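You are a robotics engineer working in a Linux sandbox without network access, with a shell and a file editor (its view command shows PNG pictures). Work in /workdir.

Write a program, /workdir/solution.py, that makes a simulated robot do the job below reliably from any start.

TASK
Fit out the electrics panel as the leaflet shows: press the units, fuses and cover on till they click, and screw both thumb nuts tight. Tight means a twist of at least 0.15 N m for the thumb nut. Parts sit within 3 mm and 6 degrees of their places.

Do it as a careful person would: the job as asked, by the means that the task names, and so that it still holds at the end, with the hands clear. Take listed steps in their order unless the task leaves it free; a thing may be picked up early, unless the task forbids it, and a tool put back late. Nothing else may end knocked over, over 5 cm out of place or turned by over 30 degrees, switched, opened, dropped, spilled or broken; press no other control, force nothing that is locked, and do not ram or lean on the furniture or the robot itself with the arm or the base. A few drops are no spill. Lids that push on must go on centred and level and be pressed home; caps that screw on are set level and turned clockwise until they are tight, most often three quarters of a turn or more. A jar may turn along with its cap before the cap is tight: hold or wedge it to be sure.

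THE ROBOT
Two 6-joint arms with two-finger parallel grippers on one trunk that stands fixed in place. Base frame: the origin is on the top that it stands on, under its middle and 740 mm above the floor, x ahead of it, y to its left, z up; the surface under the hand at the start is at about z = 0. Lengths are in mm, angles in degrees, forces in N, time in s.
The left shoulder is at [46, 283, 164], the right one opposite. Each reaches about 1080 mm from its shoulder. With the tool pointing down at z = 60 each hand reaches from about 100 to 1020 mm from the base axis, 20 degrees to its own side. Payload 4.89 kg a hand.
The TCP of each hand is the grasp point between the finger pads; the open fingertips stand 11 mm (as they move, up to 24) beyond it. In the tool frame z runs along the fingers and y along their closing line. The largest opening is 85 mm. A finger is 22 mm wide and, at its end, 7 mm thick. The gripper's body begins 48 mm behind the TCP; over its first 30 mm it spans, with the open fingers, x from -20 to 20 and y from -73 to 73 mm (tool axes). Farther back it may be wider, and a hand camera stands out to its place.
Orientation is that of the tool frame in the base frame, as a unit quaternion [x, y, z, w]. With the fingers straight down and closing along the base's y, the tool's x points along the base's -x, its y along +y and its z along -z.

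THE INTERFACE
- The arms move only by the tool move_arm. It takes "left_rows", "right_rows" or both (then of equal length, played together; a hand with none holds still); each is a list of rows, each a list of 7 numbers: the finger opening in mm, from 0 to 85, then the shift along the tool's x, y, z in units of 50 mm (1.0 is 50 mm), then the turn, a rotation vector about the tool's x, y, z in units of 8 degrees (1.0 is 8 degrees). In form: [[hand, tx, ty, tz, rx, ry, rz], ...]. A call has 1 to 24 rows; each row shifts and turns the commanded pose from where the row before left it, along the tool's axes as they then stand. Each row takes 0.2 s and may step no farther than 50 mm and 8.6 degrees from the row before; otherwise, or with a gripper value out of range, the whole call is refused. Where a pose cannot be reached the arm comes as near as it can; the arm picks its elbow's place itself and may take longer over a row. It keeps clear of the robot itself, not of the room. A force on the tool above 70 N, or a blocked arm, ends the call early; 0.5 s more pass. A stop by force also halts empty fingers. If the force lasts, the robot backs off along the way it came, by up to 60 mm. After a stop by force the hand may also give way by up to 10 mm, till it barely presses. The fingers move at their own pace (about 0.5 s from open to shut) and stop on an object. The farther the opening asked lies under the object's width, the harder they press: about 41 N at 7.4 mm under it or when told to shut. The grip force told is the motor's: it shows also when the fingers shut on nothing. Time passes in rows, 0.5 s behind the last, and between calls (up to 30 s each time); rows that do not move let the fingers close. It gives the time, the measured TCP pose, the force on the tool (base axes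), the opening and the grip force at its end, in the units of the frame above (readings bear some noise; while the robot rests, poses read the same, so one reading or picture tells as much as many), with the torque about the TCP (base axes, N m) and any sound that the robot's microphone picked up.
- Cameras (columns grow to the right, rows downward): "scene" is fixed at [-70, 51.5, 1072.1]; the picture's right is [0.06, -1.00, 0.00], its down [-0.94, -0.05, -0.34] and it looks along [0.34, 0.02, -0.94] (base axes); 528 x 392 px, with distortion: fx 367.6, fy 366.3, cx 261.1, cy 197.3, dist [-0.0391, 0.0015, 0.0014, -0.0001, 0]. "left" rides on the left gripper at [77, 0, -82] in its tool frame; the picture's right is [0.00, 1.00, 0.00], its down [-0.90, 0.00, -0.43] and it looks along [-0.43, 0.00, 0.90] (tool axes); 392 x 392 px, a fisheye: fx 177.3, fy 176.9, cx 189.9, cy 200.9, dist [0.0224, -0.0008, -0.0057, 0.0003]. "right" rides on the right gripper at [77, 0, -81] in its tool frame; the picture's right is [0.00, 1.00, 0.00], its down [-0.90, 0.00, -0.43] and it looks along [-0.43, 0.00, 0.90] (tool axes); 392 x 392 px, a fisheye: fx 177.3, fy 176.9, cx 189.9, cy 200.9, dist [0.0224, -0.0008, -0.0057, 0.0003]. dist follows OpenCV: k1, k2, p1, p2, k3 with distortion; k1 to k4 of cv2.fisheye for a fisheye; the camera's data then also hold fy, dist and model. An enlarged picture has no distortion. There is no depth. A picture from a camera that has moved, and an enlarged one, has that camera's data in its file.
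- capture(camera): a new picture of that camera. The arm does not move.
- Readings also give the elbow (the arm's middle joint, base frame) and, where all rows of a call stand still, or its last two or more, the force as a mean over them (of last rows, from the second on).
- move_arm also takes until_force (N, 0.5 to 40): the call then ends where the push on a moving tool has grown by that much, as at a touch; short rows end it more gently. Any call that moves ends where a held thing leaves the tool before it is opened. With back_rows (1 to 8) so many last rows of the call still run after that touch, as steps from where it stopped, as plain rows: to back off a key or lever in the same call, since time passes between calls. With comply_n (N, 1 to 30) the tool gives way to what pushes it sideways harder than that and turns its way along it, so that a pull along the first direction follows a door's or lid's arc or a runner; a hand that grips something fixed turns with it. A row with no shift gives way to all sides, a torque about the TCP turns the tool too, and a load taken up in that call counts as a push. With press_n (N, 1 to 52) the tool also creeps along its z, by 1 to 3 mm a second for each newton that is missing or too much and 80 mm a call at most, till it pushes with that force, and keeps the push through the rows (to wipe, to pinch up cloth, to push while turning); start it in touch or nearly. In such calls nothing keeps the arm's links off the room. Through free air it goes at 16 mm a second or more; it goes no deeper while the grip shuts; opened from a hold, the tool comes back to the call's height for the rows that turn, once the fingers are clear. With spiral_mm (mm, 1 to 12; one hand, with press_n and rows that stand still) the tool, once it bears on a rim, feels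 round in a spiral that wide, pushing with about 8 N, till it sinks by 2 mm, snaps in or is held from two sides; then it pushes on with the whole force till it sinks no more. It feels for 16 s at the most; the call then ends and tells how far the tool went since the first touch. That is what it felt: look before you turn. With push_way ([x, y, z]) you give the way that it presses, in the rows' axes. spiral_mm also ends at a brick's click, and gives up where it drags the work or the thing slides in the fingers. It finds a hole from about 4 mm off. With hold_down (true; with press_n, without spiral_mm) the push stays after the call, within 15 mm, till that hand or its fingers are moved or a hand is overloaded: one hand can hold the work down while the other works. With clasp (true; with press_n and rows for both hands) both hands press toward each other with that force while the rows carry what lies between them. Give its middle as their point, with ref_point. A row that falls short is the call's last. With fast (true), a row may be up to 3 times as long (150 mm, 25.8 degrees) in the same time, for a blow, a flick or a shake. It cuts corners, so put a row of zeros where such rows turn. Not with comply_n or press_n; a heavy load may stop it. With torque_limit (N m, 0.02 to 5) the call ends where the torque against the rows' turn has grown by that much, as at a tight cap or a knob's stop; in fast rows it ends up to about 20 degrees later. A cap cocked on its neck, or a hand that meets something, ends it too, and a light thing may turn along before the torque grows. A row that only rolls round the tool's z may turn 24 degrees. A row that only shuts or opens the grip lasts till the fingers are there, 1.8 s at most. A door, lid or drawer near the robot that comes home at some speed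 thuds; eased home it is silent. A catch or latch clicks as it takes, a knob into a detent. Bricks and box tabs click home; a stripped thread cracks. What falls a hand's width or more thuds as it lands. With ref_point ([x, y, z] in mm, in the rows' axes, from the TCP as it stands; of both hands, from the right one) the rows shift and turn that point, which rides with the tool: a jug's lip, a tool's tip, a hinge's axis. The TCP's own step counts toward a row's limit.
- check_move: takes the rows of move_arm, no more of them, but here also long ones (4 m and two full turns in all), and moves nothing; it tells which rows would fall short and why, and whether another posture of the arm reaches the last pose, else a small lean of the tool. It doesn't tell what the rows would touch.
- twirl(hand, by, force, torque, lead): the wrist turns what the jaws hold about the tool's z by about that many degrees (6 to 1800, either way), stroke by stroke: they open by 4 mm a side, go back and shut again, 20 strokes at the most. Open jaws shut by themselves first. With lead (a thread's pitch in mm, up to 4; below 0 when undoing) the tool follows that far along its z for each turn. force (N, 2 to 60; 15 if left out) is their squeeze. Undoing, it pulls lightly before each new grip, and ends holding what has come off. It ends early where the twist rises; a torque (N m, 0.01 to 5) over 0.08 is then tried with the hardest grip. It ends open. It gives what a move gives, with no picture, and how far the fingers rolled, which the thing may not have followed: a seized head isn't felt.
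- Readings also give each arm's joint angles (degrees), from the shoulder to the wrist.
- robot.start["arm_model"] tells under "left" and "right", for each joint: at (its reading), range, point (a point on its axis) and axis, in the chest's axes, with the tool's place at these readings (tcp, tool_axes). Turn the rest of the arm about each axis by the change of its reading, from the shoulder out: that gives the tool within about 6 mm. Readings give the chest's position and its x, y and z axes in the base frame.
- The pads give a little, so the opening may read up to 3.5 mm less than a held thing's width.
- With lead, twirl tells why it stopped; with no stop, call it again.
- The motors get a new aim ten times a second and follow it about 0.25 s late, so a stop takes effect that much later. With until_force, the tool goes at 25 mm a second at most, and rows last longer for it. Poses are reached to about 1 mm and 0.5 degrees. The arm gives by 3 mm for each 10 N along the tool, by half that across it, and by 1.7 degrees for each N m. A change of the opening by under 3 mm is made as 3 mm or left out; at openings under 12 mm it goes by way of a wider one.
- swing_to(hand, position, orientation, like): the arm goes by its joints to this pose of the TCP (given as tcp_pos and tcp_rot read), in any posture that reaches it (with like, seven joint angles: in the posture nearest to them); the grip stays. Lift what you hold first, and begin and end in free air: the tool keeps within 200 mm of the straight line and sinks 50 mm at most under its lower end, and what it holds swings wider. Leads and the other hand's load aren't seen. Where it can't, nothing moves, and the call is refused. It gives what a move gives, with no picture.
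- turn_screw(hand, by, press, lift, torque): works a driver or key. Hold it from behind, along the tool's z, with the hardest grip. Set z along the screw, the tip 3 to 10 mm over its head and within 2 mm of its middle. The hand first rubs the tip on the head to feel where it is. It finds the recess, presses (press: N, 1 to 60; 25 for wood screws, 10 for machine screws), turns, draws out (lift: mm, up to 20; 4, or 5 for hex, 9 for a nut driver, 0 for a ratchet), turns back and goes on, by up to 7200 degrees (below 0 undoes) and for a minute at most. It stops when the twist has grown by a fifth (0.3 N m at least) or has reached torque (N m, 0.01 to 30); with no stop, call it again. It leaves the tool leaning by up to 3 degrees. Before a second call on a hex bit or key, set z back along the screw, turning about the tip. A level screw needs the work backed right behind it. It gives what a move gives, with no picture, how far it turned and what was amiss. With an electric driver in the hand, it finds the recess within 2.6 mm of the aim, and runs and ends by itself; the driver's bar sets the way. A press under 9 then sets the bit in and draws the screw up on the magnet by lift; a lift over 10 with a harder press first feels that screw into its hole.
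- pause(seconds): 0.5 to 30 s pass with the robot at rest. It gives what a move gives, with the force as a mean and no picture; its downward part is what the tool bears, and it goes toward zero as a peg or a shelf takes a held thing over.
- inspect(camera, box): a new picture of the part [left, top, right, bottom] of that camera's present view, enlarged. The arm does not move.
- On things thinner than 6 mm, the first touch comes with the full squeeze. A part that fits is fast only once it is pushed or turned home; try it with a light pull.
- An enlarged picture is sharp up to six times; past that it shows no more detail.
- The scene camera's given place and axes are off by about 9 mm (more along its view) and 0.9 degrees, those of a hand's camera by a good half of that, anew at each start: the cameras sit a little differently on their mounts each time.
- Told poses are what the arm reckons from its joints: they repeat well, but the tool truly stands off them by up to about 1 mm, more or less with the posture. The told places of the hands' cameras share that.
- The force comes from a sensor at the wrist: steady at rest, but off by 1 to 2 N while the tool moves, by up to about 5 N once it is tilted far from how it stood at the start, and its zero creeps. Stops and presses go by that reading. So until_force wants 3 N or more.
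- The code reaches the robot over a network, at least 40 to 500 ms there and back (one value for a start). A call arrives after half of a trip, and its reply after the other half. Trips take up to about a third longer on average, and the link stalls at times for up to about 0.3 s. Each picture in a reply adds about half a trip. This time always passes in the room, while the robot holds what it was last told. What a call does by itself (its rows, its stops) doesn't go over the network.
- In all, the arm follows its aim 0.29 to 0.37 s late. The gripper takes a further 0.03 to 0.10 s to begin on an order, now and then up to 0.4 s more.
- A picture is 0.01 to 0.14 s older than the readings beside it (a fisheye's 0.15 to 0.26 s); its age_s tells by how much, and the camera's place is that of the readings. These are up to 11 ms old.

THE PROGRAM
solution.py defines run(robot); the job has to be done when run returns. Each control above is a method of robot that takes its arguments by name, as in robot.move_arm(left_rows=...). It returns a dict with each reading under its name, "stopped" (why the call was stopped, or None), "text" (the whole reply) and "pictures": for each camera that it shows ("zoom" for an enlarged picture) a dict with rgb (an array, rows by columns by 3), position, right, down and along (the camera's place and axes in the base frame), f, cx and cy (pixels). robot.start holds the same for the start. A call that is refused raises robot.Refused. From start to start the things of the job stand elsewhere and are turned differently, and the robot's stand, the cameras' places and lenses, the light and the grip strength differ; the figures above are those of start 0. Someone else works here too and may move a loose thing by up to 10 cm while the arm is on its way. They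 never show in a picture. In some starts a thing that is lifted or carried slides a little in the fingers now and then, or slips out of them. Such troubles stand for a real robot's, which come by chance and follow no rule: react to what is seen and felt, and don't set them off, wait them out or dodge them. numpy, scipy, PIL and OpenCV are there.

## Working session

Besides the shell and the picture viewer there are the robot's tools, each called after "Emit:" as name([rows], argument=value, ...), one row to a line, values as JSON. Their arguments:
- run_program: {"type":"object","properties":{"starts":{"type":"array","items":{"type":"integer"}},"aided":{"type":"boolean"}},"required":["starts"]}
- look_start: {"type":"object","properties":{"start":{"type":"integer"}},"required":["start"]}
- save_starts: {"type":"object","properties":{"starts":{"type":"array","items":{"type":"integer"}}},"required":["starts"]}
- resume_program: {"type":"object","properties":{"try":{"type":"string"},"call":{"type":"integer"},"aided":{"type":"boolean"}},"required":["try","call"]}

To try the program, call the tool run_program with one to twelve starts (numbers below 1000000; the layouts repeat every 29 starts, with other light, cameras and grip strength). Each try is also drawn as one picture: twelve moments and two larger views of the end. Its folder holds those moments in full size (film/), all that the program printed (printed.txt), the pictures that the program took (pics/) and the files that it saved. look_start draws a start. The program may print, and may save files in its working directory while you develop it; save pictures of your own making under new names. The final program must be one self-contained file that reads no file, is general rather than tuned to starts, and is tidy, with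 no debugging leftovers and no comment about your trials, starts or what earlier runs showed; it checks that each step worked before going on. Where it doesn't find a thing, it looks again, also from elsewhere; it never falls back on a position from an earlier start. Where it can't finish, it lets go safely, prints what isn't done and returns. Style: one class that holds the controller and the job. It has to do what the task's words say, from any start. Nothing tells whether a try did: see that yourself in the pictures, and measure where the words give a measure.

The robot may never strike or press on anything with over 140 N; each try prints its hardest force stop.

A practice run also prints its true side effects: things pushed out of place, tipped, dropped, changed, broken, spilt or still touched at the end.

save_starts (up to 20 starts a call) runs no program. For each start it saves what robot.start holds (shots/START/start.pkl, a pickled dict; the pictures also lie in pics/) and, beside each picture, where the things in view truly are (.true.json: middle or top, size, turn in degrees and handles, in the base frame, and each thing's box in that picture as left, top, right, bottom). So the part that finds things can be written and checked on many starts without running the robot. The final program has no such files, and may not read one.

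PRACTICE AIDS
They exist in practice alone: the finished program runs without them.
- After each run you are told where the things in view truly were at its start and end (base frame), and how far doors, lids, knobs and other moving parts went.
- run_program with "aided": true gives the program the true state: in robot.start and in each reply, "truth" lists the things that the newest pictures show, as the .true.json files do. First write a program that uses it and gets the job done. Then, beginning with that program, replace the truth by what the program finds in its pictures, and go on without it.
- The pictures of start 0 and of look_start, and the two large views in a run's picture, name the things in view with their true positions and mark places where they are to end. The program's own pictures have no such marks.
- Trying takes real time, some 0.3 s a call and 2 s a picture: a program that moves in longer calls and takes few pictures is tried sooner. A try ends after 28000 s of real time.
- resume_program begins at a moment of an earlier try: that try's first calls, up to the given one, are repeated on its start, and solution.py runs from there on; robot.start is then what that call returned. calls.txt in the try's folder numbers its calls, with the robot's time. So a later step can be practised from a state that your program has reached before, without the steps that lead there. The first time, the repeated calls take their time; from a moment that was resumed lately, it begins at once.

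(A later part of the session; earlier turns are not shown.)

```bash
cd /workdir; cat dev/src/o_hold.py
```

```text
    # ------------------------------------------------------------------------
    # Taking parts
    # ------------------------------------------------------------------------

    def examine(self, part):
        """Looks at a part and its neighbours from close by and from several sides, to find just how they lie."""
        point = part.pose[:3, 3]
        doubts = misses_at(part, point)
        group = [other for other in self.neighbours(part, 25) if not other.examined] + [part]
        for hand in self.hands_for(point)[::-1 if doubts == 2 else 1]:
            rounds = [[self.look(hand, one.pose[:3, 3], 1.15 * one.radius + 16) for one in group]
                      for _ in self.tour(hand, point, part.radius, part)]
            if len(rounds) > 1:
                break
        part.examined = False
        for one, views in zip(group, zip(*rounds)):
            for spread in (6, 12):
                T, quality = self.search(one, views, one.pose[:3, 3], spread, fine=True)
                self.note_exam(one, views, T, quality)
                if quality > (0.45 if doubts and one is part else 0.6):
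                    one.pose, one.examined = self.tidied(one, T), True
                    break
        if not part.examined:
            part.misses.append(point)
            self.lose(part, point)
            raise RuntimeError("it was not made out from close by")
        return hand

    def tidied(self, part, T):
        """Settles what pictures do not tell: the bar is alike on both sides, and an upright flasher hides its plug."""
        if part.name == "clamp bar" and T[2, 2] < 0:
            return T @ pose(rotation=turn(Y * 180))
        if part.name == "flasher" and T[2, 2] > 0.9:
            return frame(T[:3, 3], T[:3, 2], part.pose[:3, 0])
        return T

    def neighbours(self, part, gap):
        """The other loose parts that may lie within the gap of this one, the nearest first."""
        def apart(other):
            return separation(part.shape.solids, part.pose[None], placed(other.shape.solids, other.pose))[0]

        loose = [other for other in self.parts if other is not part and other.pose is not None and not other.fitted]
        return sorted([other for other in loose if apart(other) < gap], key=apart)

    def lose(self, part, point):
        """Forgets where the part is, but for the point that it was last at."""
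        if part.hand:
            self.held[part.hand] = None
        part.pose, part.hand, part.last_at = None, None, np.array([*point[:2], 15.0])

    def hands_for(self, point):
        """Both hands, first the one that is better placed to work at the point."""
        reaches = {hand: np.linalg.norm(point[:2] - ARM_BASE[:2] * [1, SIDE[hand]]) for hand in HANDS}
        return sorted(HANDS, key=lambda hand: reaches[hand] + 1000 * (reaches[hand] < 270))

    def arm_worth(self, hand, poses, solids, other=None):
        """How well the arm takes the tool to all these poses: less near joint ends and near things."""
        joints = [solve_arm(hand, T) for T in poses]
        if any(q is None for q in joints) or np.ptp(joints, axis=0).max() > 70:
            return -np.inf
        room = self.room(hand, joints, NO_BALLS, solids, other).min()
        spare = np.minimum(joints - JOINT_RANGE[:, 0], JOINT_RANGE[:, 1] - joints).min()
        return -np.inf if room < 8 or spare < 3 else min(room, 30) / 30 + min(spare, 25) / 50 - 1.5

    def finger_room(self, part, hold, tools):
        """The gaps between the fingers, as they let go at these poses on the panel, and all that is fitted before the part."""
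        earlier = itertools.takewhile(lambda other: other is not part, self.parts)
        solids = PANEL.solids + BOARD[:2] + [s for other in earlier for s in placed(other.shape.solids, other.seat)]
        return separation(fingers(hold.width + RELEASE, hold.width), tools, solids)

    def limit_bites(self, part):
        """Works out how deep the fingers may take the part from above and still have room at its place."""
        bites = np.arange(2, 34, 0.5)
        for hold in part.holds:
            grasps = np.array([frame(Z * (part.shape.size[2] / 2 - bite + tip_reach(hold.width)), -Z, np.cross(hold.axis, -Z))
                               for bite in bites])
            free = np.array([self.finger_room(part, hold, part.seat @ turned @ grasps) for turned in part.turns[:4]]) > 0.3
            free = free.all(0) if part.name == "thumb nut" else free.any(0)
            hold.deepest = bites[np.argmin(np.r_[free, False]) - 1] - 1.5 if free[0] else 0

    def seatings(self, part, hand, hold, grasp, slack=0.0):
        """Yields the part's poses on the panel at which the hand can seat it when held like this, with their worths."""
        if can_fit_by(part, hold, grasp[None], slack)[0]:
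            seats = part.seat @ np.array(part.turns)
            solids = self.obstacles(but=part, near=(apply(self.panel[hand], part.seat[:3, 3]), 400))
            for seat, gap in zip(seats, self.finger_room(part, hold, seats @ grasp)):
                T = self.panel[hand] @ seat @ grasp
                worth = self.arm_worth(hand, [T, moved(T, 60 * Z)], solids) if gap > 0.2 - slack / 2 else -np.inf
                if worth > -np.inf:
                    yield worth + min(gap, 3) / 4, seat

    def best_seating(self, part):
        """How the held part is best set on the panel; None if it cannot be."""
        options = self.seatings(part, part.hand, part.hold, inverse(part.in_hand), slack=3.0)
        return max(options, key=lambda option: option[0], default=(0, None))[1]

    def floors(self, solids, below=np.inf):
        """The mat and the board as far as their tops are below a height, and the other solids."""
        flat = [s.colour in ("mat", "wood") and np.ptp(s.corners[..., 0]) > 200 and s.corners[..., 2].max() < below for s in solids]
        return list(itertools.compress(solids, flat)), list(itertools.compress(solids, np.logical_not(flat)))

    def open_for(self, part, hold, grasps, floors, others):
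        """For each grasp: the best opening to come with, what the room for it is worth, and the gap to the floor."""
        tools, openings = part.pose @ grasps, [w for w in hold.width + np.array([14, 9, 6]) if w <= 85]
        above = np.array([separation(fingers(w, hold.least), tools, floors) for w in openings])
        beside = np.array([np.minimum(separation(fingers(w, hold.least), tools, others) + 0.5,
                                      separation(gripper(w), grasps, part.shape.solids)) for w in openings]) * (above > 0.4)
        best = beside.max(0)
        return np.array(openings)[beside.argmax(0)], np.where(best > 1.5, 0.6 * np.log(best.clip(1, 6) / 6), -np.inf), above[-1]

    def square_grasps(self, part, floors, others):
        """Yields grasps by the part's faces: those that it can be fitted by at once, and those to pass it on from."""
        down = -part.pose[2, :3]
        for hold in holds_of(part, unit(np.cross(Z, down) + 1e-6 * X), 6):
            if abs(hold.axis @ down) > (0.7 if hold.breadth else 0.45):
                continue
            steepest = unit(down - hold.axis * (hold.axis @ down))
            square = max([Z, -Z, np.cross(Z, hold.axis), np.cross(hold.axis, Z)], key=lambda way: way @ down)
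            leans = [turn(hold.axis * angle) @ steepest for angle in (0, 12, -12, 25, -25)]
            for way in [square] + [way for way in leans if angle_between(way, square) > 7]:
                if angle_between(way, down) > 50:
                    continue
                g = grasps_of(part, hold, way, centred=angle_between(way, -Z) < 1 and not hold.breadth)
                worth = g.worth - angle_between(way, down) / 60 - min(angle_between(way, square), 30) / 40
                keep = np.flatnonzero(separation(gripper(hold.width), part.pose @ g.tools, floors) > 0.4)
                keep = keep[np.argsort(-worth[keep] - can_fit_by(part, hold, g.tools[keep]))[:70]]
                if not len(keep):
                    continue
                openings, room, above = self.open_for(part, hold, g.tools[keep], floors, others)
                worth = worth[keep] + room - self.random.uniform(0, 0.4 * part.snags)
                onward = np.maximum(onward_worth(part, hold, g.tools[keep]), -3) - 1
                at_once = np.where(can_fit_by(part, hold, g.tools[keep]), worth, -np.inf)
                for direct, total in ((True, at_once), (False, worth + onward)):
                    for i in np.argsort(-total)[:4]:
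                        yield Record(worth=total[i], hold=hold, grasp=g.tools[keep[i]], opening=openings[i], above=above[i], direct=direct)

    def rough_grasps(self, part, floors, others):
        """Yields grasps that shut on the part whichever way it lies. They do for taking it to a better spot."""
        hull, body = apply(part.pose, part.shape.hull), placed(part.shape.solids[:1], part.pose)
        bulk = self.random.uniform(hull.min(0), hull.max(0), (1500, 3))
        bulk = bulk[gaps(bulk, body) < 0]
        ground = heights(bulk.mean(0), floors)
        levels = np.unique(np.maximum(hull[:, 2].max() - np.array([22, 14, 9, 6]), ground + 0.8))
        for bearing in np.arange(self.random.uniform(0, 9), 180, 9):
            axis = turn(Z * bearing) @ X
            width = np.ceil(np.ptp(hull @ axis))
            middle = bulk.mean(0) + axis * ((hull @ axis).min() + width / 2 - bulk.mean(0) @ axis)
            if width > 79:
                continue
            hold = Record(axis=axis @ part.pose[:3, :3], width=width, least=np.ceil(0.55 * width), breadth=1, down=-part.pose[2, :3])
            for lean in range(-48, 49, 12):
                R = frame((0, 0, 0), turn(axis * lean) @ -Z, np.cross(axis, -Z))[:3, :3]
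                tips = [np.r_[middle[:2], level + 11 * abs(R[2, 0])] + aside * np.cross(axis, Z)
                        for level in levels for aside in np.arange(-18, 19, 2)]
                tools = np.array([backed(pose(tip, R), tip_reach(hold.least)) for tip in tips])
                inside = (bulk - tools[:, None, :3, 3]) @ R
                under = (np.abs(inside[..., 0]) < 11) & (inside[..., 2] < tip_reach(width))
                lever = np.linalg.norm((under @ bulk) / (under.sum(1)[:, None] + 1e-9) - bulk.mean(0), axis=1)
                keep = np.flatnonzero(under.mean(1) > 0.15)
                if len(keep):
                    grasps = inverse(part.pose) @ tools[keep]
                    openings, room, above = self.open_for(part, hold, grasps, floors, others)
                    worth = room + np.log(under[keep].mean(1)) - lever[keep] / 12 - abs(lean) / 60 - (width - part.holds[0].width) / 40
                    for i in np.argsort(-worth)[:4]:
                        yield Record(worth=worth[i], hold=hold, grasp=grasps[i], opening=openings[i], above=above[i], direct=False)

    def plan_pick(self, part, hands, grasps):
        """Yields those of the grasps that a hand can come to, the best first."""
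        solids, around = self.obstacles(but=part), self.obstacles(but=part, near=(part.pose[:3, 3], 220))
        floors, others = self.floors(around, apply(part.pose, part.shape.hull)[:, 2].min() + 5)
        close = [s for s in others if gaps(part.pose[:3, 3], [s]) < part.radius + 90]
        options = [Record(**{**vars(g), "worth": g.worth - 0.3 * rank, "hand": hand, "grasp": g.grasp @ flip})
                   for g in grasps(part, floors, close) if g.worth > -np.inf
                   for rank, hand in enumerate(hands) for flip in (np.eye(4), HALF_TURN)]
        checked = []
        for option in sorted(options, key=lambda option: -option.worth):
            while checked and max(c.worth for c in checked) > option.worth:
                checked.sort(key=lambda c: c.worth)
                yield checked.pop()
            T = part.pose @ option.grasp
            line = np.array([backed(T, distance) for distance in (0, 25, 50, 90, 130)])
            option.worth += self.arm_worth(option.hand, [*line[::2], moved(T, 20 * Z)], solids)
            if option.worth > -np.inf:
                whole = gripper(option.opening)
                option.guard = separation(whole, line, GUARDED).min()
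                spare = min(separation(whole[-3:], line, around).min() - 6, option.guard, separation(whole, line[1:], others).min() - 2)
                if spare > 0 and (not option.direct or any(self.seatings(part, option.hand, option.hold, option.grasp))):
                    option.worth -= max(8 - spare, 0) / 12
                    checked.append(option)
        yield from sorted(checked, key=lambda c: -c.worth)

    def ways_to_pick(self, part, hands):
        """Yields good grasps by the part's faces, then rough ones, then the poorer ones by its faces."""
        square, spare = itertools.tee(self.plan_pick(part, hands, self.square_grasps))
        yield from itertools.islice(itertools.takewhile(lambda plan: plan.worth > -7 + part.snags, square), 8)
        yield from itertools.islice(self.plan_pick(part, hands, self.rough_grasps), 30)
        yield from itertools.islice(spare, 12)

    def in_the_way(self, part, hands):
        """The nearest loose part without which this one could be picked up, if there is one."""
        for other in self.neighbours(part, 60):
            place, other.pose = other.pose, None
            freed = any(self.ways_to_pick(part, hands))
            other.pose = place
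            if freed:
                return other
        return None

    def in_reach(self, hand, T):
        """Asks the robot whether its own guard lets the tool go straight on to T."""
        step = inverse(self.aim[hand]) @ T
        row = np.r_[self.jaws[hand], step[:3, 3] / 50, turn_of(step) / 8].tolist()
        return "fall short" not in self.robot.check_move(**{hand + "_rows": [row]})["text"]

    def pick(self, part, may_clear=True):
        """Picks the part up. If there is no way to, it picks up a neighbour that is in the way or pushes the part."""
        seen_by = self.examine(part)
        hands, barred, tries = [seen_by, OTHER[seen_by]], -np.inf, 0
        for plan in self.ways_to_pick(part, hands):
            if plan.guard < barred + 1.5 or tries > 7:
                continue
            hand, T, tries = plan.hand, part.pose @ plan.grasp, tries + 1
            rise = 22 + tip_reach(plan.hold.width) - apply(inverse(plan.grasp), part.shape.hull)[:, 2].min()
            self.make_room(hand, T[:3, 3])
            line = [backed(T, distance) for distance in np.linspace(rise, max(rise, 130), 4)]
            joints = [solve_arm(hand, T) for T in line]
            if any(q is None for q in joints):
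                continue
            outside = line[np.argmax(self.room(hand, joints, hand_balls(plan.opening), self.obstacles(but=part)).clip(None, 12))]
            try:
                self.go(hand, outside, plan.opening)
            except RuntimeError:
                self.trouble()
                continue
            if self.in_reach(hand, T):
                return self.take(part, plan, line[0], outside)
            barred = min(plan.guard, 12)
        part.snags += 1
        other = may_clear and part.snags % 3 and self.in_the_way(part, hands)
        return self.pick(other, may_clear=False) if other else self.push(part, *self.plan_push(part))

    def take(self, part, plan, over, outside):
        """Goes from outside to just over the part, corrects the aim by a picture, grasps the part and lifts it out."""
        hand = plan.hand
        self.say("plan", hand, plan.direct, round(plan.worth, 2), plan.hold.width, plan.hold.least, plan.grasp[:3, 3], over[:3, 2] * 10, round(plan.guard))
        self.slide(hand, over, step=25, exact=1.9)
        view = self.look(hand, part.pose[:3, 3], 1.1 * part.radius + 10)
        view.screens += [s for s in self.obstacles(but=part, near=(part.pose[:3, 3], 150)) if COLOURS.index(s.colour) not in GROUND]
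        found, borne = self.refit(part.shape, part.pose, view, 1.4, (2, 2, 0.1, 0.2, 0.2, 1))
        self.note('pre', part, view, found, borne)
        if borne < 0.35 or np.linalg.norm(difference(found, part.pose)[:3]) > 4:
            self.slide(hand, outside, step=25)
            raise RuntimeError("it is no longer where it was")
        T = found @ plan.grasp
        self.slide(hand, backed(T, np.linalg.norm((over - part.pose @ plan.grasp)[:3, 3]) - 18), exact=1.9)
        part.pose = found
        try:
            self.close_on(hand, part, plan.hold, T, plan.opening, 3.0 if plan.above < 2.5 else 0.0)
            part.picks, part.passes, part.snags = part.picks + 1, 0, 0
            self.slide(hand, moved(self.aim[hand], 12 * Z), step=6)
        finally:
            self.slide(hand, moved(outside, 12 * Z), step=20)
        self.measure_held(part)

    def spot_worth(self, part, point, solids):
        """How well a part could be picked up from the spot: more for room round it, and away from the arms' bases."""
        walls = [s for s in solids if s.corners[..., 2].max() > point[2] + 1]
        bases = np.linalg.norm(point[:2] - ARM_BASE[:2] * [[1, 1], [1, -1]], axis=1).min()
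        return 1.5 * np.log(np.clip(gaps(point + 3 * Z, walls) - part.radius + 10, 1, 80)) + min(bases, 330) / 100 + min(bases, 210) / 15

    def plan_push(self, part):
        """A hand, its pose with the shut fingers beside the part, and the shift that pushes the part toward more room."""
        centre, solids = part.pose[:3, 3], self.obstacles(but=part)
        around = self.obstacles(but=part, near=(centre, 280))
        floors, body, shut = self.floors(around)[0], placed(part.shape.solids, part.pose), gripper(0)
        options, top = [], apply(part.pose, part.shape.hull)[:, 2].max()
        for bearing, length in self.random.uniform((0, 18), (360, 45), (300, 2)):
            way = turn(Z * bearing) @ X
            end = np.r_[(centre + length * way)[:2], heights(centre + length * way, floors)]
            slid = np.array([moved(part.pose, step * way + Z) for step in np.linspace(4, length, 4)])
            ground = heights(centre + np.linspace(-part.radius - 15, length, 8)[:, None] * way, floors).max()
            if separation(part.shape.solids, slid, around).min() > -1 and ground < top - 4:
                worth = self.spot_worth(part, end, around) - length / 80
                for offset, lean in self.random.uniform(-1, 1, (30, 2, 3)) * [[9, 9, 0], [30, 30, 35]]:
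                    quarters = self.random.integers(4)
                    tips = nudged(pointing_down(centre + offset, bearing + 90 * quarters), np.r_[0, 0, 0, lean])
                    tips[2, 3] = ground + 1.6 + np.abs(tips[2, :2]) @ (11, 7.4)
                    cost = np.linalg.norm([offset / 8, lean / 30], axis=1).sum() + 0.4 * (quarters % 2 == 0)
                    options.append((worth - cost, backed(tips, tip_reach(0)), way, length))
        for _, T, way, length in sorted(options, key=lambda option: -option[0])[:2500]:
            tools = np.array([moved(T, step * way) for step in np.arange(-part.radius - 40, 50, 3)])
            apart = separation(shut[:4], tools, body)
            if apart[0] < 4 or apart.min() > -2.5:
                continue
            tools = tools[np.argmax(apart < 4) - 1:np.argmax(apart < -1) + int(length / 3) + 1]
            swept = np.array([*tools[::-2], *(backed(tools[0], distance) for distance in (0, 10, 25, 50, 100))])
            if (separation(shut, swept, GUARDED).min() > 3 and separation(shut, swept[-5:], body).min() > 2
                    and separation(shut, swept, around).min() > 1.2):
                for hand in self.hands_for(centre):
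                    if self.arm_worth(hand, swept[[0, -5, -1]], solids) > -np.inf:
                        return hand, tools[0], (tools[-1] - tools[0])[:3, 3]
        raise RuntimeError("no way was found to grasp it")

    def push(self, part, hand, T, shift):
        self.say("push", hand, T[:3, 3], T[:3, 2], shift)
        self.make_room(hand, T[:3, 3])
        self.go(hand, backed(T, 100), 0)
        self.slide(hand, backed(T, 20), step=25, exact=1.9)
        self.lose(part, part.pose[:3, 3] + shift / 2)
        if not self.feel(hand, backed(T, 3), 4, 2):
            touched = self.feel(hand, backed(T, -5), 4, 1)
            self.slide(hand, backed(self.tool(hand), 1.2) if touched else T)
            self.feel(hand, moved(self.aim[hand], shift), 10, 3)
        self.tell(hand, moved(T, shift), "pushed")
        self.slide(hand, backed(self.tool(hand), 100), step=20)

    def close_on(self, hand, part, hold, T, opening, beyond):
        """Feels its way on to T, or a little beyond till it touches, and shuts the fingers on the part."""
        start, advance = self.aim[hand], tip_reach(hold.least) - tip_reach(opening)
        touched = self.feel(hand, backed(T, 3), step=5)
        if not touched:
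            touched = self.feel(hand, backed(T, -beyond - (beyond > 0) * advance), step=1)
        self.tell(hand, T, "close_on")
        if touched:
            self.slide(hand, backed(self.tool(hand), advance + 0.5))
        if (T[:3, 3] - self.tool(hand)[:3, 3]) @ T[:3, 2] > 3.5:
            self.slide(hand, start)
            raise RuntimeError("the fingers met something on the way")
        if not hold.least - 4 < self.grip(hand, hold.least - 12) < hold.width + 1.5:
            self.grip(hand, opening)
            self.slide(hand, start)
            raise RuntimeError("the fingers did not shut on it")
        in_hand = inverse(self.tool(hand)) @ part.pose
        if part.hand:
            self.held[part.hand] = None
        part.hand, part.hold, part.in_hand, self.held[hand] = hand, hold, self.between_pads(hold, in_hand), part

    def between_pads(self, hold, in_hand):
        """A part's pose in the tool frame once the pads have centred it and turned its faces to them."""
        R = in_hand[:3, :3]
        axis = R @ hold.axis if hold.breadth else unit(Y - R[:, 2] * R[1, 2])
        swing = unit(np.cross(axis, Y * np.sign(axis[1]))) * angle_between(axis, Y * np.sign(axis[1]))
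        return pose(in_hand[:3, 3] * [1, 0, 1], turn(swing) @ R)

    def is_held(self, part):
        return self.opening(part.hand) > max(self.jaws[part.hand] + 1.5, part.hold.least - 10)

    def measure_held(self, part):
        """Finds from the hand's own camera how the part sits between the pads."""
        hand = part.hand
        if not self.is_held(part):
            raise RuntimeError("it has slipped out of the fingers")
        if is_rough(part.hold):
            return
        self.rest(hand)
        view = self.look(hand, (self.tool(hand) @ part.in_hand)[:3, 3], min(1.1 * part.radius + 8, 75))
        T, borne = self.refit(part.shape, view.tool @ part.in_hand, view, 1.2, (1, 0.5, 1, 0.5, 2, 0.5))
        self.note("held", part, view, T, borne)
        if borne > 0.35:
            part.in_hand = inverse(view.tool) @ T

    def plan_handover(self, part, least):
        """The other hand's grasp, and the part's pose at which both arms reach it well."""
        giver, taker, held_by = part.hand, OTHER[part.hand], inverse(part.in_hand)
        options = []
        for g in top_grasps(part, part.hold.axis):
            worth = g.worth + handover_worth(room_beside(part.hold, held_by[None], g)[0])
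            for i in np.argsort(-worth)[:3]:
                for grasp in (g.tools[i], g.tools[i] @ HALF_TURN):
                    if worth[i] > least and any(self.seatings(part, taker, g.hold, grasp)):
                        options.append((worth[i], g.hold, grasp))
        for hold in holds_of(part, part.hold.axis, 2) if not options else ():
            for way in (Z, np.cross(Z, hold.axis), np.cross(hold.axis, Z)):
                g = grasps_of(part, hold, way)
                worth = g.worth + handover_worth(room_beside(part.hold, held_by[None], g)[0]) + onward_worth(part, hold, g.tools)
                options += [(worth.max(), hold, g.tools[worth.argmax()] @ flip) for flip in (np.eye(4), HALF_TURN)]
        solids, best = self.obstacles(), (-np.inf,)
        for worth, hold, grasp in sorted(options, key=lambda option: -option[0])[:6]:
            if worth <= max(best[0], least - 1.5) or separation(gripper(hold.width + 12), (part.in_hand @ grasp)[None], gripper(part.hold.width)[-4:])[0] < 10:
                continue
            ways = {giver: held_by[:3, 2], taker: grasp[:3, 2]}
            across = unit(ways["right"] - ways["left"])
            for _ in range(120):
                down = ways["right"] + ways["left"] + self.random.normal(0, 0.35, 3)
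                R = turn(self.random.normal(0, 14, 3)) @ frame((0, 0, 0), Y, -Z)[:3, :3] @ frame((0, 0, 0), across, down)[:3, :3].T
                P = pose(self.random.uniform((190, -130, 130), (380, 130, 290)), R)
                A, B = P @ held_by, P @ grasp
                total = worth + self.arm_worth(giver, [A, backed(A, 50)], solids) - P[2, 3] / 400
                if total > best[0]:
                    total += self.arm_worth(taker, [B, backed(B, 60)], solids, solve_arm(giver, A))
                    if total > best[0] and min(separation(gripper(60), np.array([A, B]), solids)) > 25:
                        best = (total, hold, grasp, P)
        return best[1:]

    def hand_over(self, part, hold, grasp, P):
        giver, taker = part.hand, OTHER[part.hand]
        part.passes += 1
        if self.joints(taker)[0] < 100:
            self.park(taker)
        self.go(giver, P @ inverse(part.in_hand), exact=1.9)
        self.measure_held(part)
        part.pose, width = self.tool(giver) @ part.in_hand, part.hold.width
        opening, T = min(hold.width + 12, 85), part.pose @ grasp
        rise = 22 + tip_reach(hold.width) - apply(inverse(grasp), part.shape.hull)[:, 2].min()
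        self.go(taker, backed(T, rise), opening, exact=1.9)
        view = self.look(taker, part.pose[:3, 3], 1.1 * part.radius + 14)
        view.screens += placed(gripper(self.opening(giver)), self.tool(giver))
        found, borne = self.refit(part.shape, part.pose, view, 1.5, (1, 1, 1, 0.3, 0.3, 0.3))
        self.note("taker", part, view, found, borne)
        if borne > 0.35:
            part.pose = found
        T = part.pose @ grasp
        self.slide(taker, backed(T, rise - 16), exact=1.9)
        self.close_on(taker, part, hold, T, opening, 2.5 if part.name.endswith("fuse") else 0.0)
        self.grip(giver, width + 14)
        self.slide(giver, backed(self.aim[giver], 50), step=20)
        self.measure_held(part)
```

```bash
cd /workdir; cat dev/src/m_move.py dev/src/p_fit.py dev/src/q_job.py
```

```text
class PanelFitter:
    """Fits out the electrics panel. A step that fails raises RuntimeError and is tried again."""

    def __init__(self, robot):
        self.robot = robot
        self.reading = robot.start
        self.random = np.random.default_rng(0)
        self.aim = {hand: self.tool(hand) for hand in HANDS}
        self.jaws = {hand: 85.0 for hand in HANDS}
        self.held = {hand: None for hand in HANDS}
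        self.lens = {hand: robot.start["pictures"][hand] for hand in HANDS}
        self.told_mount = {hand: inverse(self.tool(hand)) @ camera_pose(self.lens[hand]) for hand in HANDS}
        self.mount = dict(self.told_mount)
        self.fixtures = {"room": ROOM + STAND, "unseen": UNSEEN}
        self.cast, self.panel = {}, {}
        self.parts = new_parts()
        self.surveyed = self.clicked = False

    # ------------------------------------------------------------------------
    # Readings and plain moves
    # ------------------------------------------------------------------------

    def tool(self, hand):
        return pose(self.reading[hand + "_tcp_pos"], Rotation.from_quat(self.reading[hand + "_tcp_rot"]).as_matrix())

    def joints(self, hand):
        return np.delete(np.array(self.reading[hand + "_joint angles"], float), 2)

    def opening(self, hand):
        return self.reading[hand + "_opening"]

    def force(self, hand):
        return np.array(self.reading.get(hand + "_mean force") or self.reading[hand + "_contact_force"], float)

    def call(self, control, **arguments):
        try:
            self.reading = getattr(self.robot, control)(**arguments)
        except self.robot.Refused as refusal:
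            raise RuntimeError(f"{control} was refused: {refusal}") from refusal
        self.clicked |= any(sound in str(self.reading.get("heard")) for sound in ("snap", "click"))
        return self.reading

    def take_aim(self, hand):
        """After a call that ended by feel, the aim is where the tool would spring to without its load."""
        T = self.tool(hand)
        self.aim[hand] = moved(T, -T[:3, :3] @ (self.force(hand) @ T[:3, :3] * [0.15, 0.15, 0.3]))

    def follow(self, hand, poses, **options):
        """Plays the poses as rows. Returns why that stopped, or None."""
        for first in range(0, len(poses), 24):
            some = poses[first:first + 24]
            steps = [inverse(A) @ B for A, B in zip([self.aim[hand]] + some, some)]
            rows = [np.r_[self.jaws[hand], step[:3, 3] / 50, turn_of(step) / 8].tolist() for step in steps]
            stopped = self.call("move_arm", **{hand + "_rows": rows}, **options)["stopped"]
            self.aim[hand] = some[-1]
            if stopped or "press_n" in options:
                self.take_aim(hand)
            if stopped:
                return stopped
        return None

    def line(self, A, B, step=48.0):
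        change = difference(B, A)
        count = int(max(np.linalg.norm(change[:3]) / step, np.linalg.norm(change[3:]) / min(8.0, step / 3))) + 1
        return [nudged(A, change * (i + 1) / count) for i in range(count)]

    def travel(self, hand, poses, exact):
        """Moves through free air. If it has to be exact, what is left over at the end is made up for."""
        goal = poses[-1]
        for _ in range(3):
            stopped = self.follow(hand, poses + [goal] * (exact < 2))
            if stopped:
                raise RuntimeError(f"the {hand} hand was stopped: {stopped}")
            miss = difference(goal, self.tool(hand))
            if max(np.linalg.norm(miss[:3]), np.linalg.norm(miss[3:])) <= exact:
                return
            self.aim[hand] = self.tool(hand)
            poses = self.line(self.aim[hand], goal)
        if np.linalg.norm(miss[:3]) > exact + 4:
            raise RuntimeError(f"the {hand} hand falls short")

    def slide(self, hand, T, step=48.0, exact=4.0):
        self.travel(hand, self.line(self.aim[hand], T, step), exact)

    def rest(self, hand, rows=2):
        self.follow(hand, [self.aim[hand]] * rows)

    def grip(self, hand, opening):
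        self.jaws[hand] = float(np.clip(opening, 0, 85))
        self.rest(hand, 1)
        return self.opening(hand)

    def feel(self, hand, T, force=4.0, step=2.0):
        """Goes toward T till it touches something. Tells whether it did."""
        return self.follow(hand, self.line(self.aim[hand], T, step), until_force=force) is not None

    # ------------------------------------------------------------------------
    # Keeping clear of things
    # ------------------------------------------------------------------------

    def obstacles(self, but=None, near=None):
        """The solids of all that is known, or of what is near (a point, a distance)."""
        solids = [s for group in self.fixtures.values() for s in group]
        for part in self.parts:
            if part.pose is not None and part is not but and not part.hand:
                solids += placed(part.shape.solids, part.pose)
        return [s for s in solids if near is None or gaps(near[0], [s]) < near[1]]

    def load_balls(self, hand):
        balls, part = hand_balls(self.opening(hand)), self.held[hand]
        if part:
            balls = np.vstack([balls, np.c_[apply(part.in_hand, part.balls[:, :3]), part.balls[:, 3]]])
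        return balls

    def room(self, hand, joints, balls, solids, other=None):
        """For rows of joint angles: the least gap from the arm and the balls on its tool to the solids, itself and the other arm."""
        middles, radii = arm_balls(hand, joints, balls)
        least = (gaps(middles[:, FIXED_BALLS:], solids) - radii[FIXED_BALLS:]).min(1)
        pairs = [(slice(WRIST_BALLS, None), middles[:, :TRUNK_BALLS], radii[:TRUNK_BALLS])]
        if other is not None:
            pairs.append((slice(None), *arm_balls(OTHER[hand], other, self.load_balls(OTHER[hand]))))
        for mine, theirs, their_radii in pairs:
            apart = np.linalg.norm(middles[:, mine, None] - theirs[:, None], axis=-1)
            least = np.minimum(least, (apart - radii[mine, None] - their_radii).min((1, 2)))
        return least

    def route(self, hand, goal):
        """Joint angles along a clear way to the goal that keeps above all loose things; None if none is found."""
        ends = np.array([self.joints(hand), goal])
        around = self.load_balls(hand), self.obstacles(), self.joints(OTHER[hand])
        rooms, tools = self.room(hand, ends, *around), arm_links(hand, ends)[0]

        def clear(joints, wanted):
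            places = arm_links(hand, joints)[0][:, :3, 3]
            away = places[:, None] - tools[:, :3, 3]
            margin = (rooms - 2 + np.linalg.norm(away, axis=2) * wanted / 180).min(1).clip(None, wanted)
            high = (places[:, 2] > TRAVEL_HEIGHT - 15) | (np.linalg.norm(away[..., :2], axis=2).min(1) < 15)
            steady = wrist_reach(joints) > min(LEAST_REACH, wrist_reach(ends[0])) - 5
            return high & steady & (self.room(hand, joints, *around) >= margin)

        def leg(a, b):
            return np.linspace(a, b, int(np.abs((b - a) * JOINT_SWING).max() / 12) + 2)

        raised = [solve_arm(hand, moved(T, Z * (height - T[2, 3])))
                  for T in tools for height in (TRAVEL_HEIGHT, 190, 250, 330, 450) if height > T[2, 3]]
        upright = [np.r_[bearing, STOWED[1:]] for bearing in (*ends[:, 0], RESTING[0])]
        known = np.array([*ends, *(q for q in raised if q is not None), *upright, RESTING])
        for count, wanted in ((0, 20), (200, 20), (300, 10)):
            shares = self.random.uniform(-0.3, 1.3, (count, 1)).clip(0, 1)
            extra = ends[0] + shares * (ends[1] - ends[0]) + self.random.normal(0, 35, (count, 6)) * self.random.random((count, 1))
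            nodes = np.vstack([known, extra.clip(*JOINT_RANGE.T)])
            nodes = np.vstack([ends, nodes[2:][clear(nodes, wanted)[2:]]])
            lengths = np.linalg.norm((nodes[:, None] - nodes) * JOINT_SWING, axis=2) + 40
            checked = set()
            while len(checked) < 400:
                before = dijkstra(lengths, indices=1, return_predecessors=True)[1]
                path = [0]
                while path[-1] not in (1, -9999):
                    path.append(before[path[-1]])
                if path[-1] != 1:
                    break
                for a, b in set(zip(path, path[1:])) - checked:
                    checked.add((a, b))
                    way = leg(nodes[a], nodes[b])
                    if not all(clear(some, wanted).all() for some in (way[len(way) // 8 // 2::len(way) // 8 + 1], way)):
                        lengths[a, b] = lengths[b, a] = np.inf
                if np.isfinite(lengths[path[:-1], path[1:]]).all():
                    return np.vstack([leg(nodes[a], nodes[b]) for a, b in zip(path, path[1:])])
        return None

    def go(self, hand, T, opening=None, exact=4.0):
        """Takes the tool to T by a clear way. The fingers narrow before it, or widen after it."""
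        if opening is not None and opening < self.jaws[hand]:
            self.grip(hand, opening)
        goal = solve_arm(hand, T)
        way = None if goal is None else self.route(hand, goal)
        if way is None:
            raise RuntimeError(f"there is no clear way for the {hand} hand")
        poses, last = [], self.aim[hand]
        tools = list(arm_links(hand, way)[0][:-1]) + [T]
        for here, ahead in zip(tools, tools[1:]):
            if len(self.line(last, ahead)) > 1:
                poses += self.line(last, here)
                last = here
        self.travel(hand, poses + self.line(last, T), exact)
        if opening not in (None, self.jaws[hand]):
            self.grip(hand, opening)

    def park(self, hand, joints=RESTING):
        if np.abs(self.joints(hand) - joints).max() > 3:
            self.go(hand, arm_links(hand, joints)[0][0])

    def make_room(self, hand, point):
        """Takes the other arm out of the way of work at the point."""
        other = OTHER[hand]
        if np.linalg.norm(point[:2] - ARM_BASE[:2] * [1, SIDE[other]]) < 380:
            self.park(other, STOWED)
        elif self.joints(other)[0] < 100:
            self.park(other)

    # ------------------------------------------------------------------------
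    # Pictures
    # ------------------------------------------------------------------------

    def look(self, hand, point, radius):
        """An enlarged picture, from where the hand is, of a ball round the point."""
        window = fisheye_window(self.lens[hand], apply(inverse(self.tool(hand) @ self.mount[hand]), point), radius)
        picture = self.robot.inspect(camera=hand, box=window)["pictures"]["zoom"]
        tool = camera_pose(picture) @ inverse(self.told_mount[hand])
        return Record(rgb=picture["rgb"], f=picture["f"], centre=np.array([picture["cx"], picture["cy"]]),
                      hand=hand, tool=tool, camera=tool @ self.mount[hand], tones={},
                      screens=placed(gripper(self.opening(hand))[:-1], tool), arms=self.arms_in_view(hand, self.joints(hand)))

    def arms_in_view(self, hand, joints):
        own = arm_balls(hand, joints, NO_BALLS)
        other = arm_balls(OTHER[hand], self.joints(OTHER[hand]), hand_balls(self.opening(OTHER[hand])))
        return np.vstack([own[0][0, :TRUNK_BALLS], other[0][0]]), np.r_[own[1][:TRUNK_BALLS], other[1]]

    def camera_at(self, hand, position, yaw):
        """The pose, fingers down, that puts the hand's camera at the position."""
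        T = pointing_down((0, 0, 0), yaw)
        return moved(T, position - (T @ self.mount[hand])[:3, 3])

    # ------------------------------------------------------------------------
    # Fitting parts
    # ------------------------------------------------------------------------

    def bring(self, part, seat):
        """Brings the held part just over its place. Returns the pose at which it will sit."""
        hand, panel = part.hand, self.panel[part.hand]
        self.make_room(hand, (panel @ seat)[:3, 3])
        T = panel @ seat @ inverse(part.in_hand)
        over = part.depth + 6
        self.go(hand, moved(T, Z * (over + (110 if part.name == "battery" else 30))))
        self.slide(hand, moved(T, Z * over), step=15, exact=1.9)
        self.measure_held(part)
        return self.measure_panel(part, seat) @ seat

    def measure_panel(self, part, seat):
        """Finds the panel afresh from the picture of the place under the held part."""
        hand, panel = part.hand, self.panel[part.hand]
        view = self.look(hand, apply(panel, seat[:3, 3] + Z * (part.depth - part.shape.size[2] / 2)), 60)
        view.screens += placed(part.shape.solids, view.tool @ part.in_hand)
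        view.screens += [s for other in self.parts if other.fitted for s in placed(other.shape.solids, other.pose)]
        T, borne = fit_edges(PANEL, panel, [view], (2.5, 2, 1.5, 1, 0.8, 0.6), 0.05, (1, 1, 0.7, 0.2, 0.2, 0.3))
        self.note_panel(view, seat, T, borne)
        return T if borne > 0.35 else panel

    def align(self, part, goal):
        """Shifts the hand till the underside of the held part is just where it is at the goal."""
        hand, foot = part.hand, -Z * part.shape.size[2] / 2
        for attempt in range(6):
            miss = apply(goal, foot) - apply(self.tool(hand) @ part.in_hand, foot)
            self.say("miss", miss)
            if np.linalg.norm(miss * [1, 1, 0.3]) < 0.3 + 0.07 * attempt:
                return
            self.follow(hand, [moved(self.aim[hand], miss * (0.8 if attempt else 1))])

    def press(self, hand, force, spiral=None):
        """Presses straight down, feeling round for a hole if a spiral is given."""
        options = {"spiral_mm": spiral} if spiral else {}
        self.follow(hand, [self.aim[hand]] * (2 if spiral else 12), press_n=force, push_way=(-self.aim[hand][2, :3]).tolist(), **options)

    def insert(self, part, seat):
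        """Puts the held part in its place and makes it fast."""
        hand = part.hand
        seat = self.bring(part, seat)
        T, over = seat @ inverse(part.in_hand), Z * (part.depth + 2.5)
        self.slide(hand, moved(T, over))
        self.align(part, moved(seat, over))
        start, self.clicked = self.aim[hand], False

        def sunk():
            return part.depth - (self.tool(hand)[2, 3] - T[2, 3])

        self.feel(hand, moved(start, -over - 2 * Z), 4, 1)
        self.tell(hand, T, "felt")
        if part.clicks or sunk() < part.depth - 2:
            self.press(hand, 30 if part.clicks else 10, spiral=3 + 2 * (part.snags > 0))
            self.tell(hand, T, "pressed")
        if part.clicks and not self.clicked and sunk() > 3:
            self.press(hand, 45)
            self.tell(hand, T, "pressed hard")
        entered = self.clicked if part.clicks else sunk() > (6 if part.name == "thumb nut" else part.depth - 6)
        if not entered:
            self.slide(hand, self.tool(hand))
            stuck = self.feel(hand, moved(self.aim[hand], 5 * Z), 8, 1)
            self.tell(hand, T, "pulled")
            if not stuck or not part.clicks:
                self.slide(hand, moved(self.aim[hand], over + 10 * Z), step=5)
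                raise RuntimeError("it did not go in")
        if part.name == "thumb nut":
            part.worked_from, seat = (hand, pose(self.tool(hand)[:3, 3] * [1, 1, 0] + T[2, 3] * Z, T[:3, :3])), moved(seat, Z)
            self.screw(hand, RUN_DOWN)
        self.let_go(part)
        if part.clicks and not self.clicked:
            self.press_home(hand, part, seat)
        if not (self.clicked and part.clicks or self.sits(hand, part, seat)):
            raise RuntimeError("it does not sit right")
        part.pose, part.fitted = seat, True

    def screw(self, hand, angle):
        """Turns the nut between the fingers clockwise by the angle, or till it is tight. Tells whether it is."""
        for _ in range(5):
            reading = self.call("twirl", hand=hand, by=min(angle, 1800), torque=TIGHT, lead=1.0)
            self.tell(hand, self.aim[hand], "twirl")
            self.take_aim(hand)
            angle -= abs(reading["fingers rolled"])
            if reading["stopped"] or angle < 60:
                break
        return "twist" in str(reading["stopped"])

    def tighten(self, nut):
        """Goes back to a nut that was run down its stud, and screws it tight."""
        hand, T = nut.worked_from
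        nut.tight = False
        self.make_room(hand, T[:3, 3])
        self.go(hand, moved(T, 45 * Z), nut.holds[0].width + 14)
        self.slide(hand, moved(T, 16 * Z), step=15, exact=1.9)
        self.feel(hand, moved(T, 0.5 * Z), 6, 3)
        self.tell(hand, T, "at nut")
        nut.tight = self.screw(hand, 3000)
        self.tell(hand, T, "tightened")
        self.grip(hand, nut.holds[0].width + 14)
        self.slide(hand, moved(self.aim[hand], 40 * Z), step=15)
        if not (nut.tight and self.sits(hand, nut, nut.pose)):
            nut.tight = False
            raise RuntimeError("the nut did not get tight")

    def press_home(self, hand, part, seat):
        """Presses with the shut fingertips on a part that stands in its place."""
        self.grip(hand, 0)
        T = pose(seat[:3, 3] + Z * (part.shape.size[2] / 2 + tip_reach(0)), self.aim[hand][:3, :3])
        self.slide(hand, moved(T, Z * (part.depth + 4)), exact=1.9)
        self.feel(hand, moved(T, -2 * Z), 4, 1)
        self.press(hand, 45)
        self.tell(hand, T, "pressed home")
        self.slide(hand, moved(self.aim[hand], 45 * Z), step=15)
        self.grip(hand, 60)

    def sits(self, hand, part, seat):
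        """Whether the picture from the hand above it shows the part at its seat."""
        self.rest(hand)
        view = self.look(hand, seat[:3, 3], min(1.1 * part.radius + 10, 90))
        view.screens += [s for other in self.parts if other.fitted for s in placed(other.shape.solids, other.pose)]
        T, borne = self.refit(part.shape, seat, view, 1.4, (1, 1, 2, 0.5, 0.5, 1))
        part.pose = seat
        self.note("sits", part, view, T, borne)
        return borne > 0.3 and np.linalg.norm(difference(T, seat)[:3]) < 2.6

    def let_go(self, part):
        hand = part.hand
        part.pose, part.examined = self.tool(hand) @ part.in_hand, False
        rise = 14 + tip_reach(0) - apply(part.in_hand, part.shape.hull)[:, 2].min()
        self.grip(hand, part.hold.width + RELEASE + 0.5)
        part.hand = self.held[hand] = None
        self.slide(hand, backed(self.tool(hand), rise), step=15)

    def put_down(self, part):
        """Lays the held part on a free spot, where it can be taken afresh."""
        hand, grasp, solids = part.hand, inverse(part.in_hand), self.obstacles()
        faces = [Z, -Z, *(way for hold in holds_of(part, part.hold.axis, 2) for way in (hold.axis, -hold.axis))]
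        under = max(faces, key=lambda way: way @ grasp[:3, 2])
        under = part.hold.down if is_rough(part.hold) else under if angle_between(under, grasp[:3, 2]) < 45 else grasp[:3, 2]
        level = frame((0, 0, 0), under, np.roll(under, 1) + 0.1)
        floors, others = self.floors(solids)
        best = (-np.inf, None)
        for _ in range(400):
            place = apply(self.panel[hand], self.random.uniform((-230, -330, 0), (130, 330, 0)))
            ring = heights(place + np.c_[outline(8) * (part.radius + 22), np.zeros(8)], floors)
            worth = self.spot_worth(part, place + Z * ring[0], solids) - np.ptp(ring)
            if worth > best[0]:
                P = pointing_down(place, self.random.uniform(0, 360)) @ inverse(level)
                P = moved(P, Z * (ring[0] - apply(P, part.shape.hull)[:, 2].min()))
                worth += self.arm_worth(hand, [P @ grasp, moved(P @ grasp, 60 * Z)], solids)
                if worth > best[0] and separation(gripper(part.hold.width + 10), (P @ grasp)[None], others)[0] > 8:
                    best = (worth, P @ grasp)
        if best[1] is None:
            raise RuntimeError("there is no room to put it down")
        T = best[1]
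        self.make_room(hand, T[:3, 3])
        self.go(hand, moved(T, 45 * Z))
        self.slide(hand, moved(T, 18 * Z), step=15)
        self.feel(hand, moved(T, -4 * Z), 4, 1.5)
        self.let_go(part)

    # ------------------------------------------------------------------------
    # The job
    # ------------------------------------------------------------------------

    def advance(self, part):
        """Takes the part one step on from wherever it is."""
        held = self.held["left"] or self.held["right"]
        if held and (held is not part or part.snags > 1 or is_rough(part.hold)):
            self.put_down(held)
        elif part.pose is None:
            self.find_again(part)
        elif not held:
            self.pick(part)
        elif (seat := self.best_seating(part)) is not None:
            self.insert(part, seat)
        elif part.passes < 3 and (plan := self.plan_handover(part, -1.3 - 0.4 * part.picks)):
            self.hand_over(part, *plan)
        else:
            self.put_down(part)

    def fit(self, part):
        """Goes on with a part till it is fitted or the tries are used up."""
        self.say("-----", part.name)
        for _ in range(30):
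            try:
                self.advance(part)
            except (RuntimeError, ValueError, np.linalg.LinAlgError) as trouble:
                print(f"{part.name}: {trouble}")
                self.trouble()
                part.snags += 1
                for held in filter(None, list(self.held.values())):
                    if not self.is_held(held):
                        self.lose(held, self.tool(held.hand)[:3, 3])
            self.save()
            if part.fitted:
                break
        return part.fitted

    def attempt(self, step, *arguments):
        """Tries a step up to three times. Tells whether it worked."""
        for _ in range(3):
            try:
                step(*arguments)
                return True
            except (RuntimeError, ValueError, np.linalg.LinAlgError) as trouble:
                print(f"{step.__name__}: {trouble}")
                self.trouble()
        return False

    def finish(self):
        """Fits all parts in their order, then tightens the nuts by turns."""
        if all(part.fitted or self.fit(part) for part in self.parts):
            first, second = self.parts[-2:]
            for nut in (first, second, first):
                self.attempt(self.tighten, nut)

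    def do_job(self):
        for part in self.parts:
            self.limit_bites(part)
        if self.attempt(self.explore):
            self.save()
            self.finish()
        for held in filter(None, list(self.held.values())):
            self.attempt(self.put_down, held)
        for hand in sorted(HANDS, key=lambda hand: self.joints(hand)[0]):
            self.attempt(self.park, hand)
        left = [part.name for part in self.parts if not part.fitted or part.name == "thumb nut" and not part.tight]
        print("Not done: " + ", ".join(left) if left else "The panel is fitted out.")


def run(robot):
    PanelFitter(robot).do_job()
```

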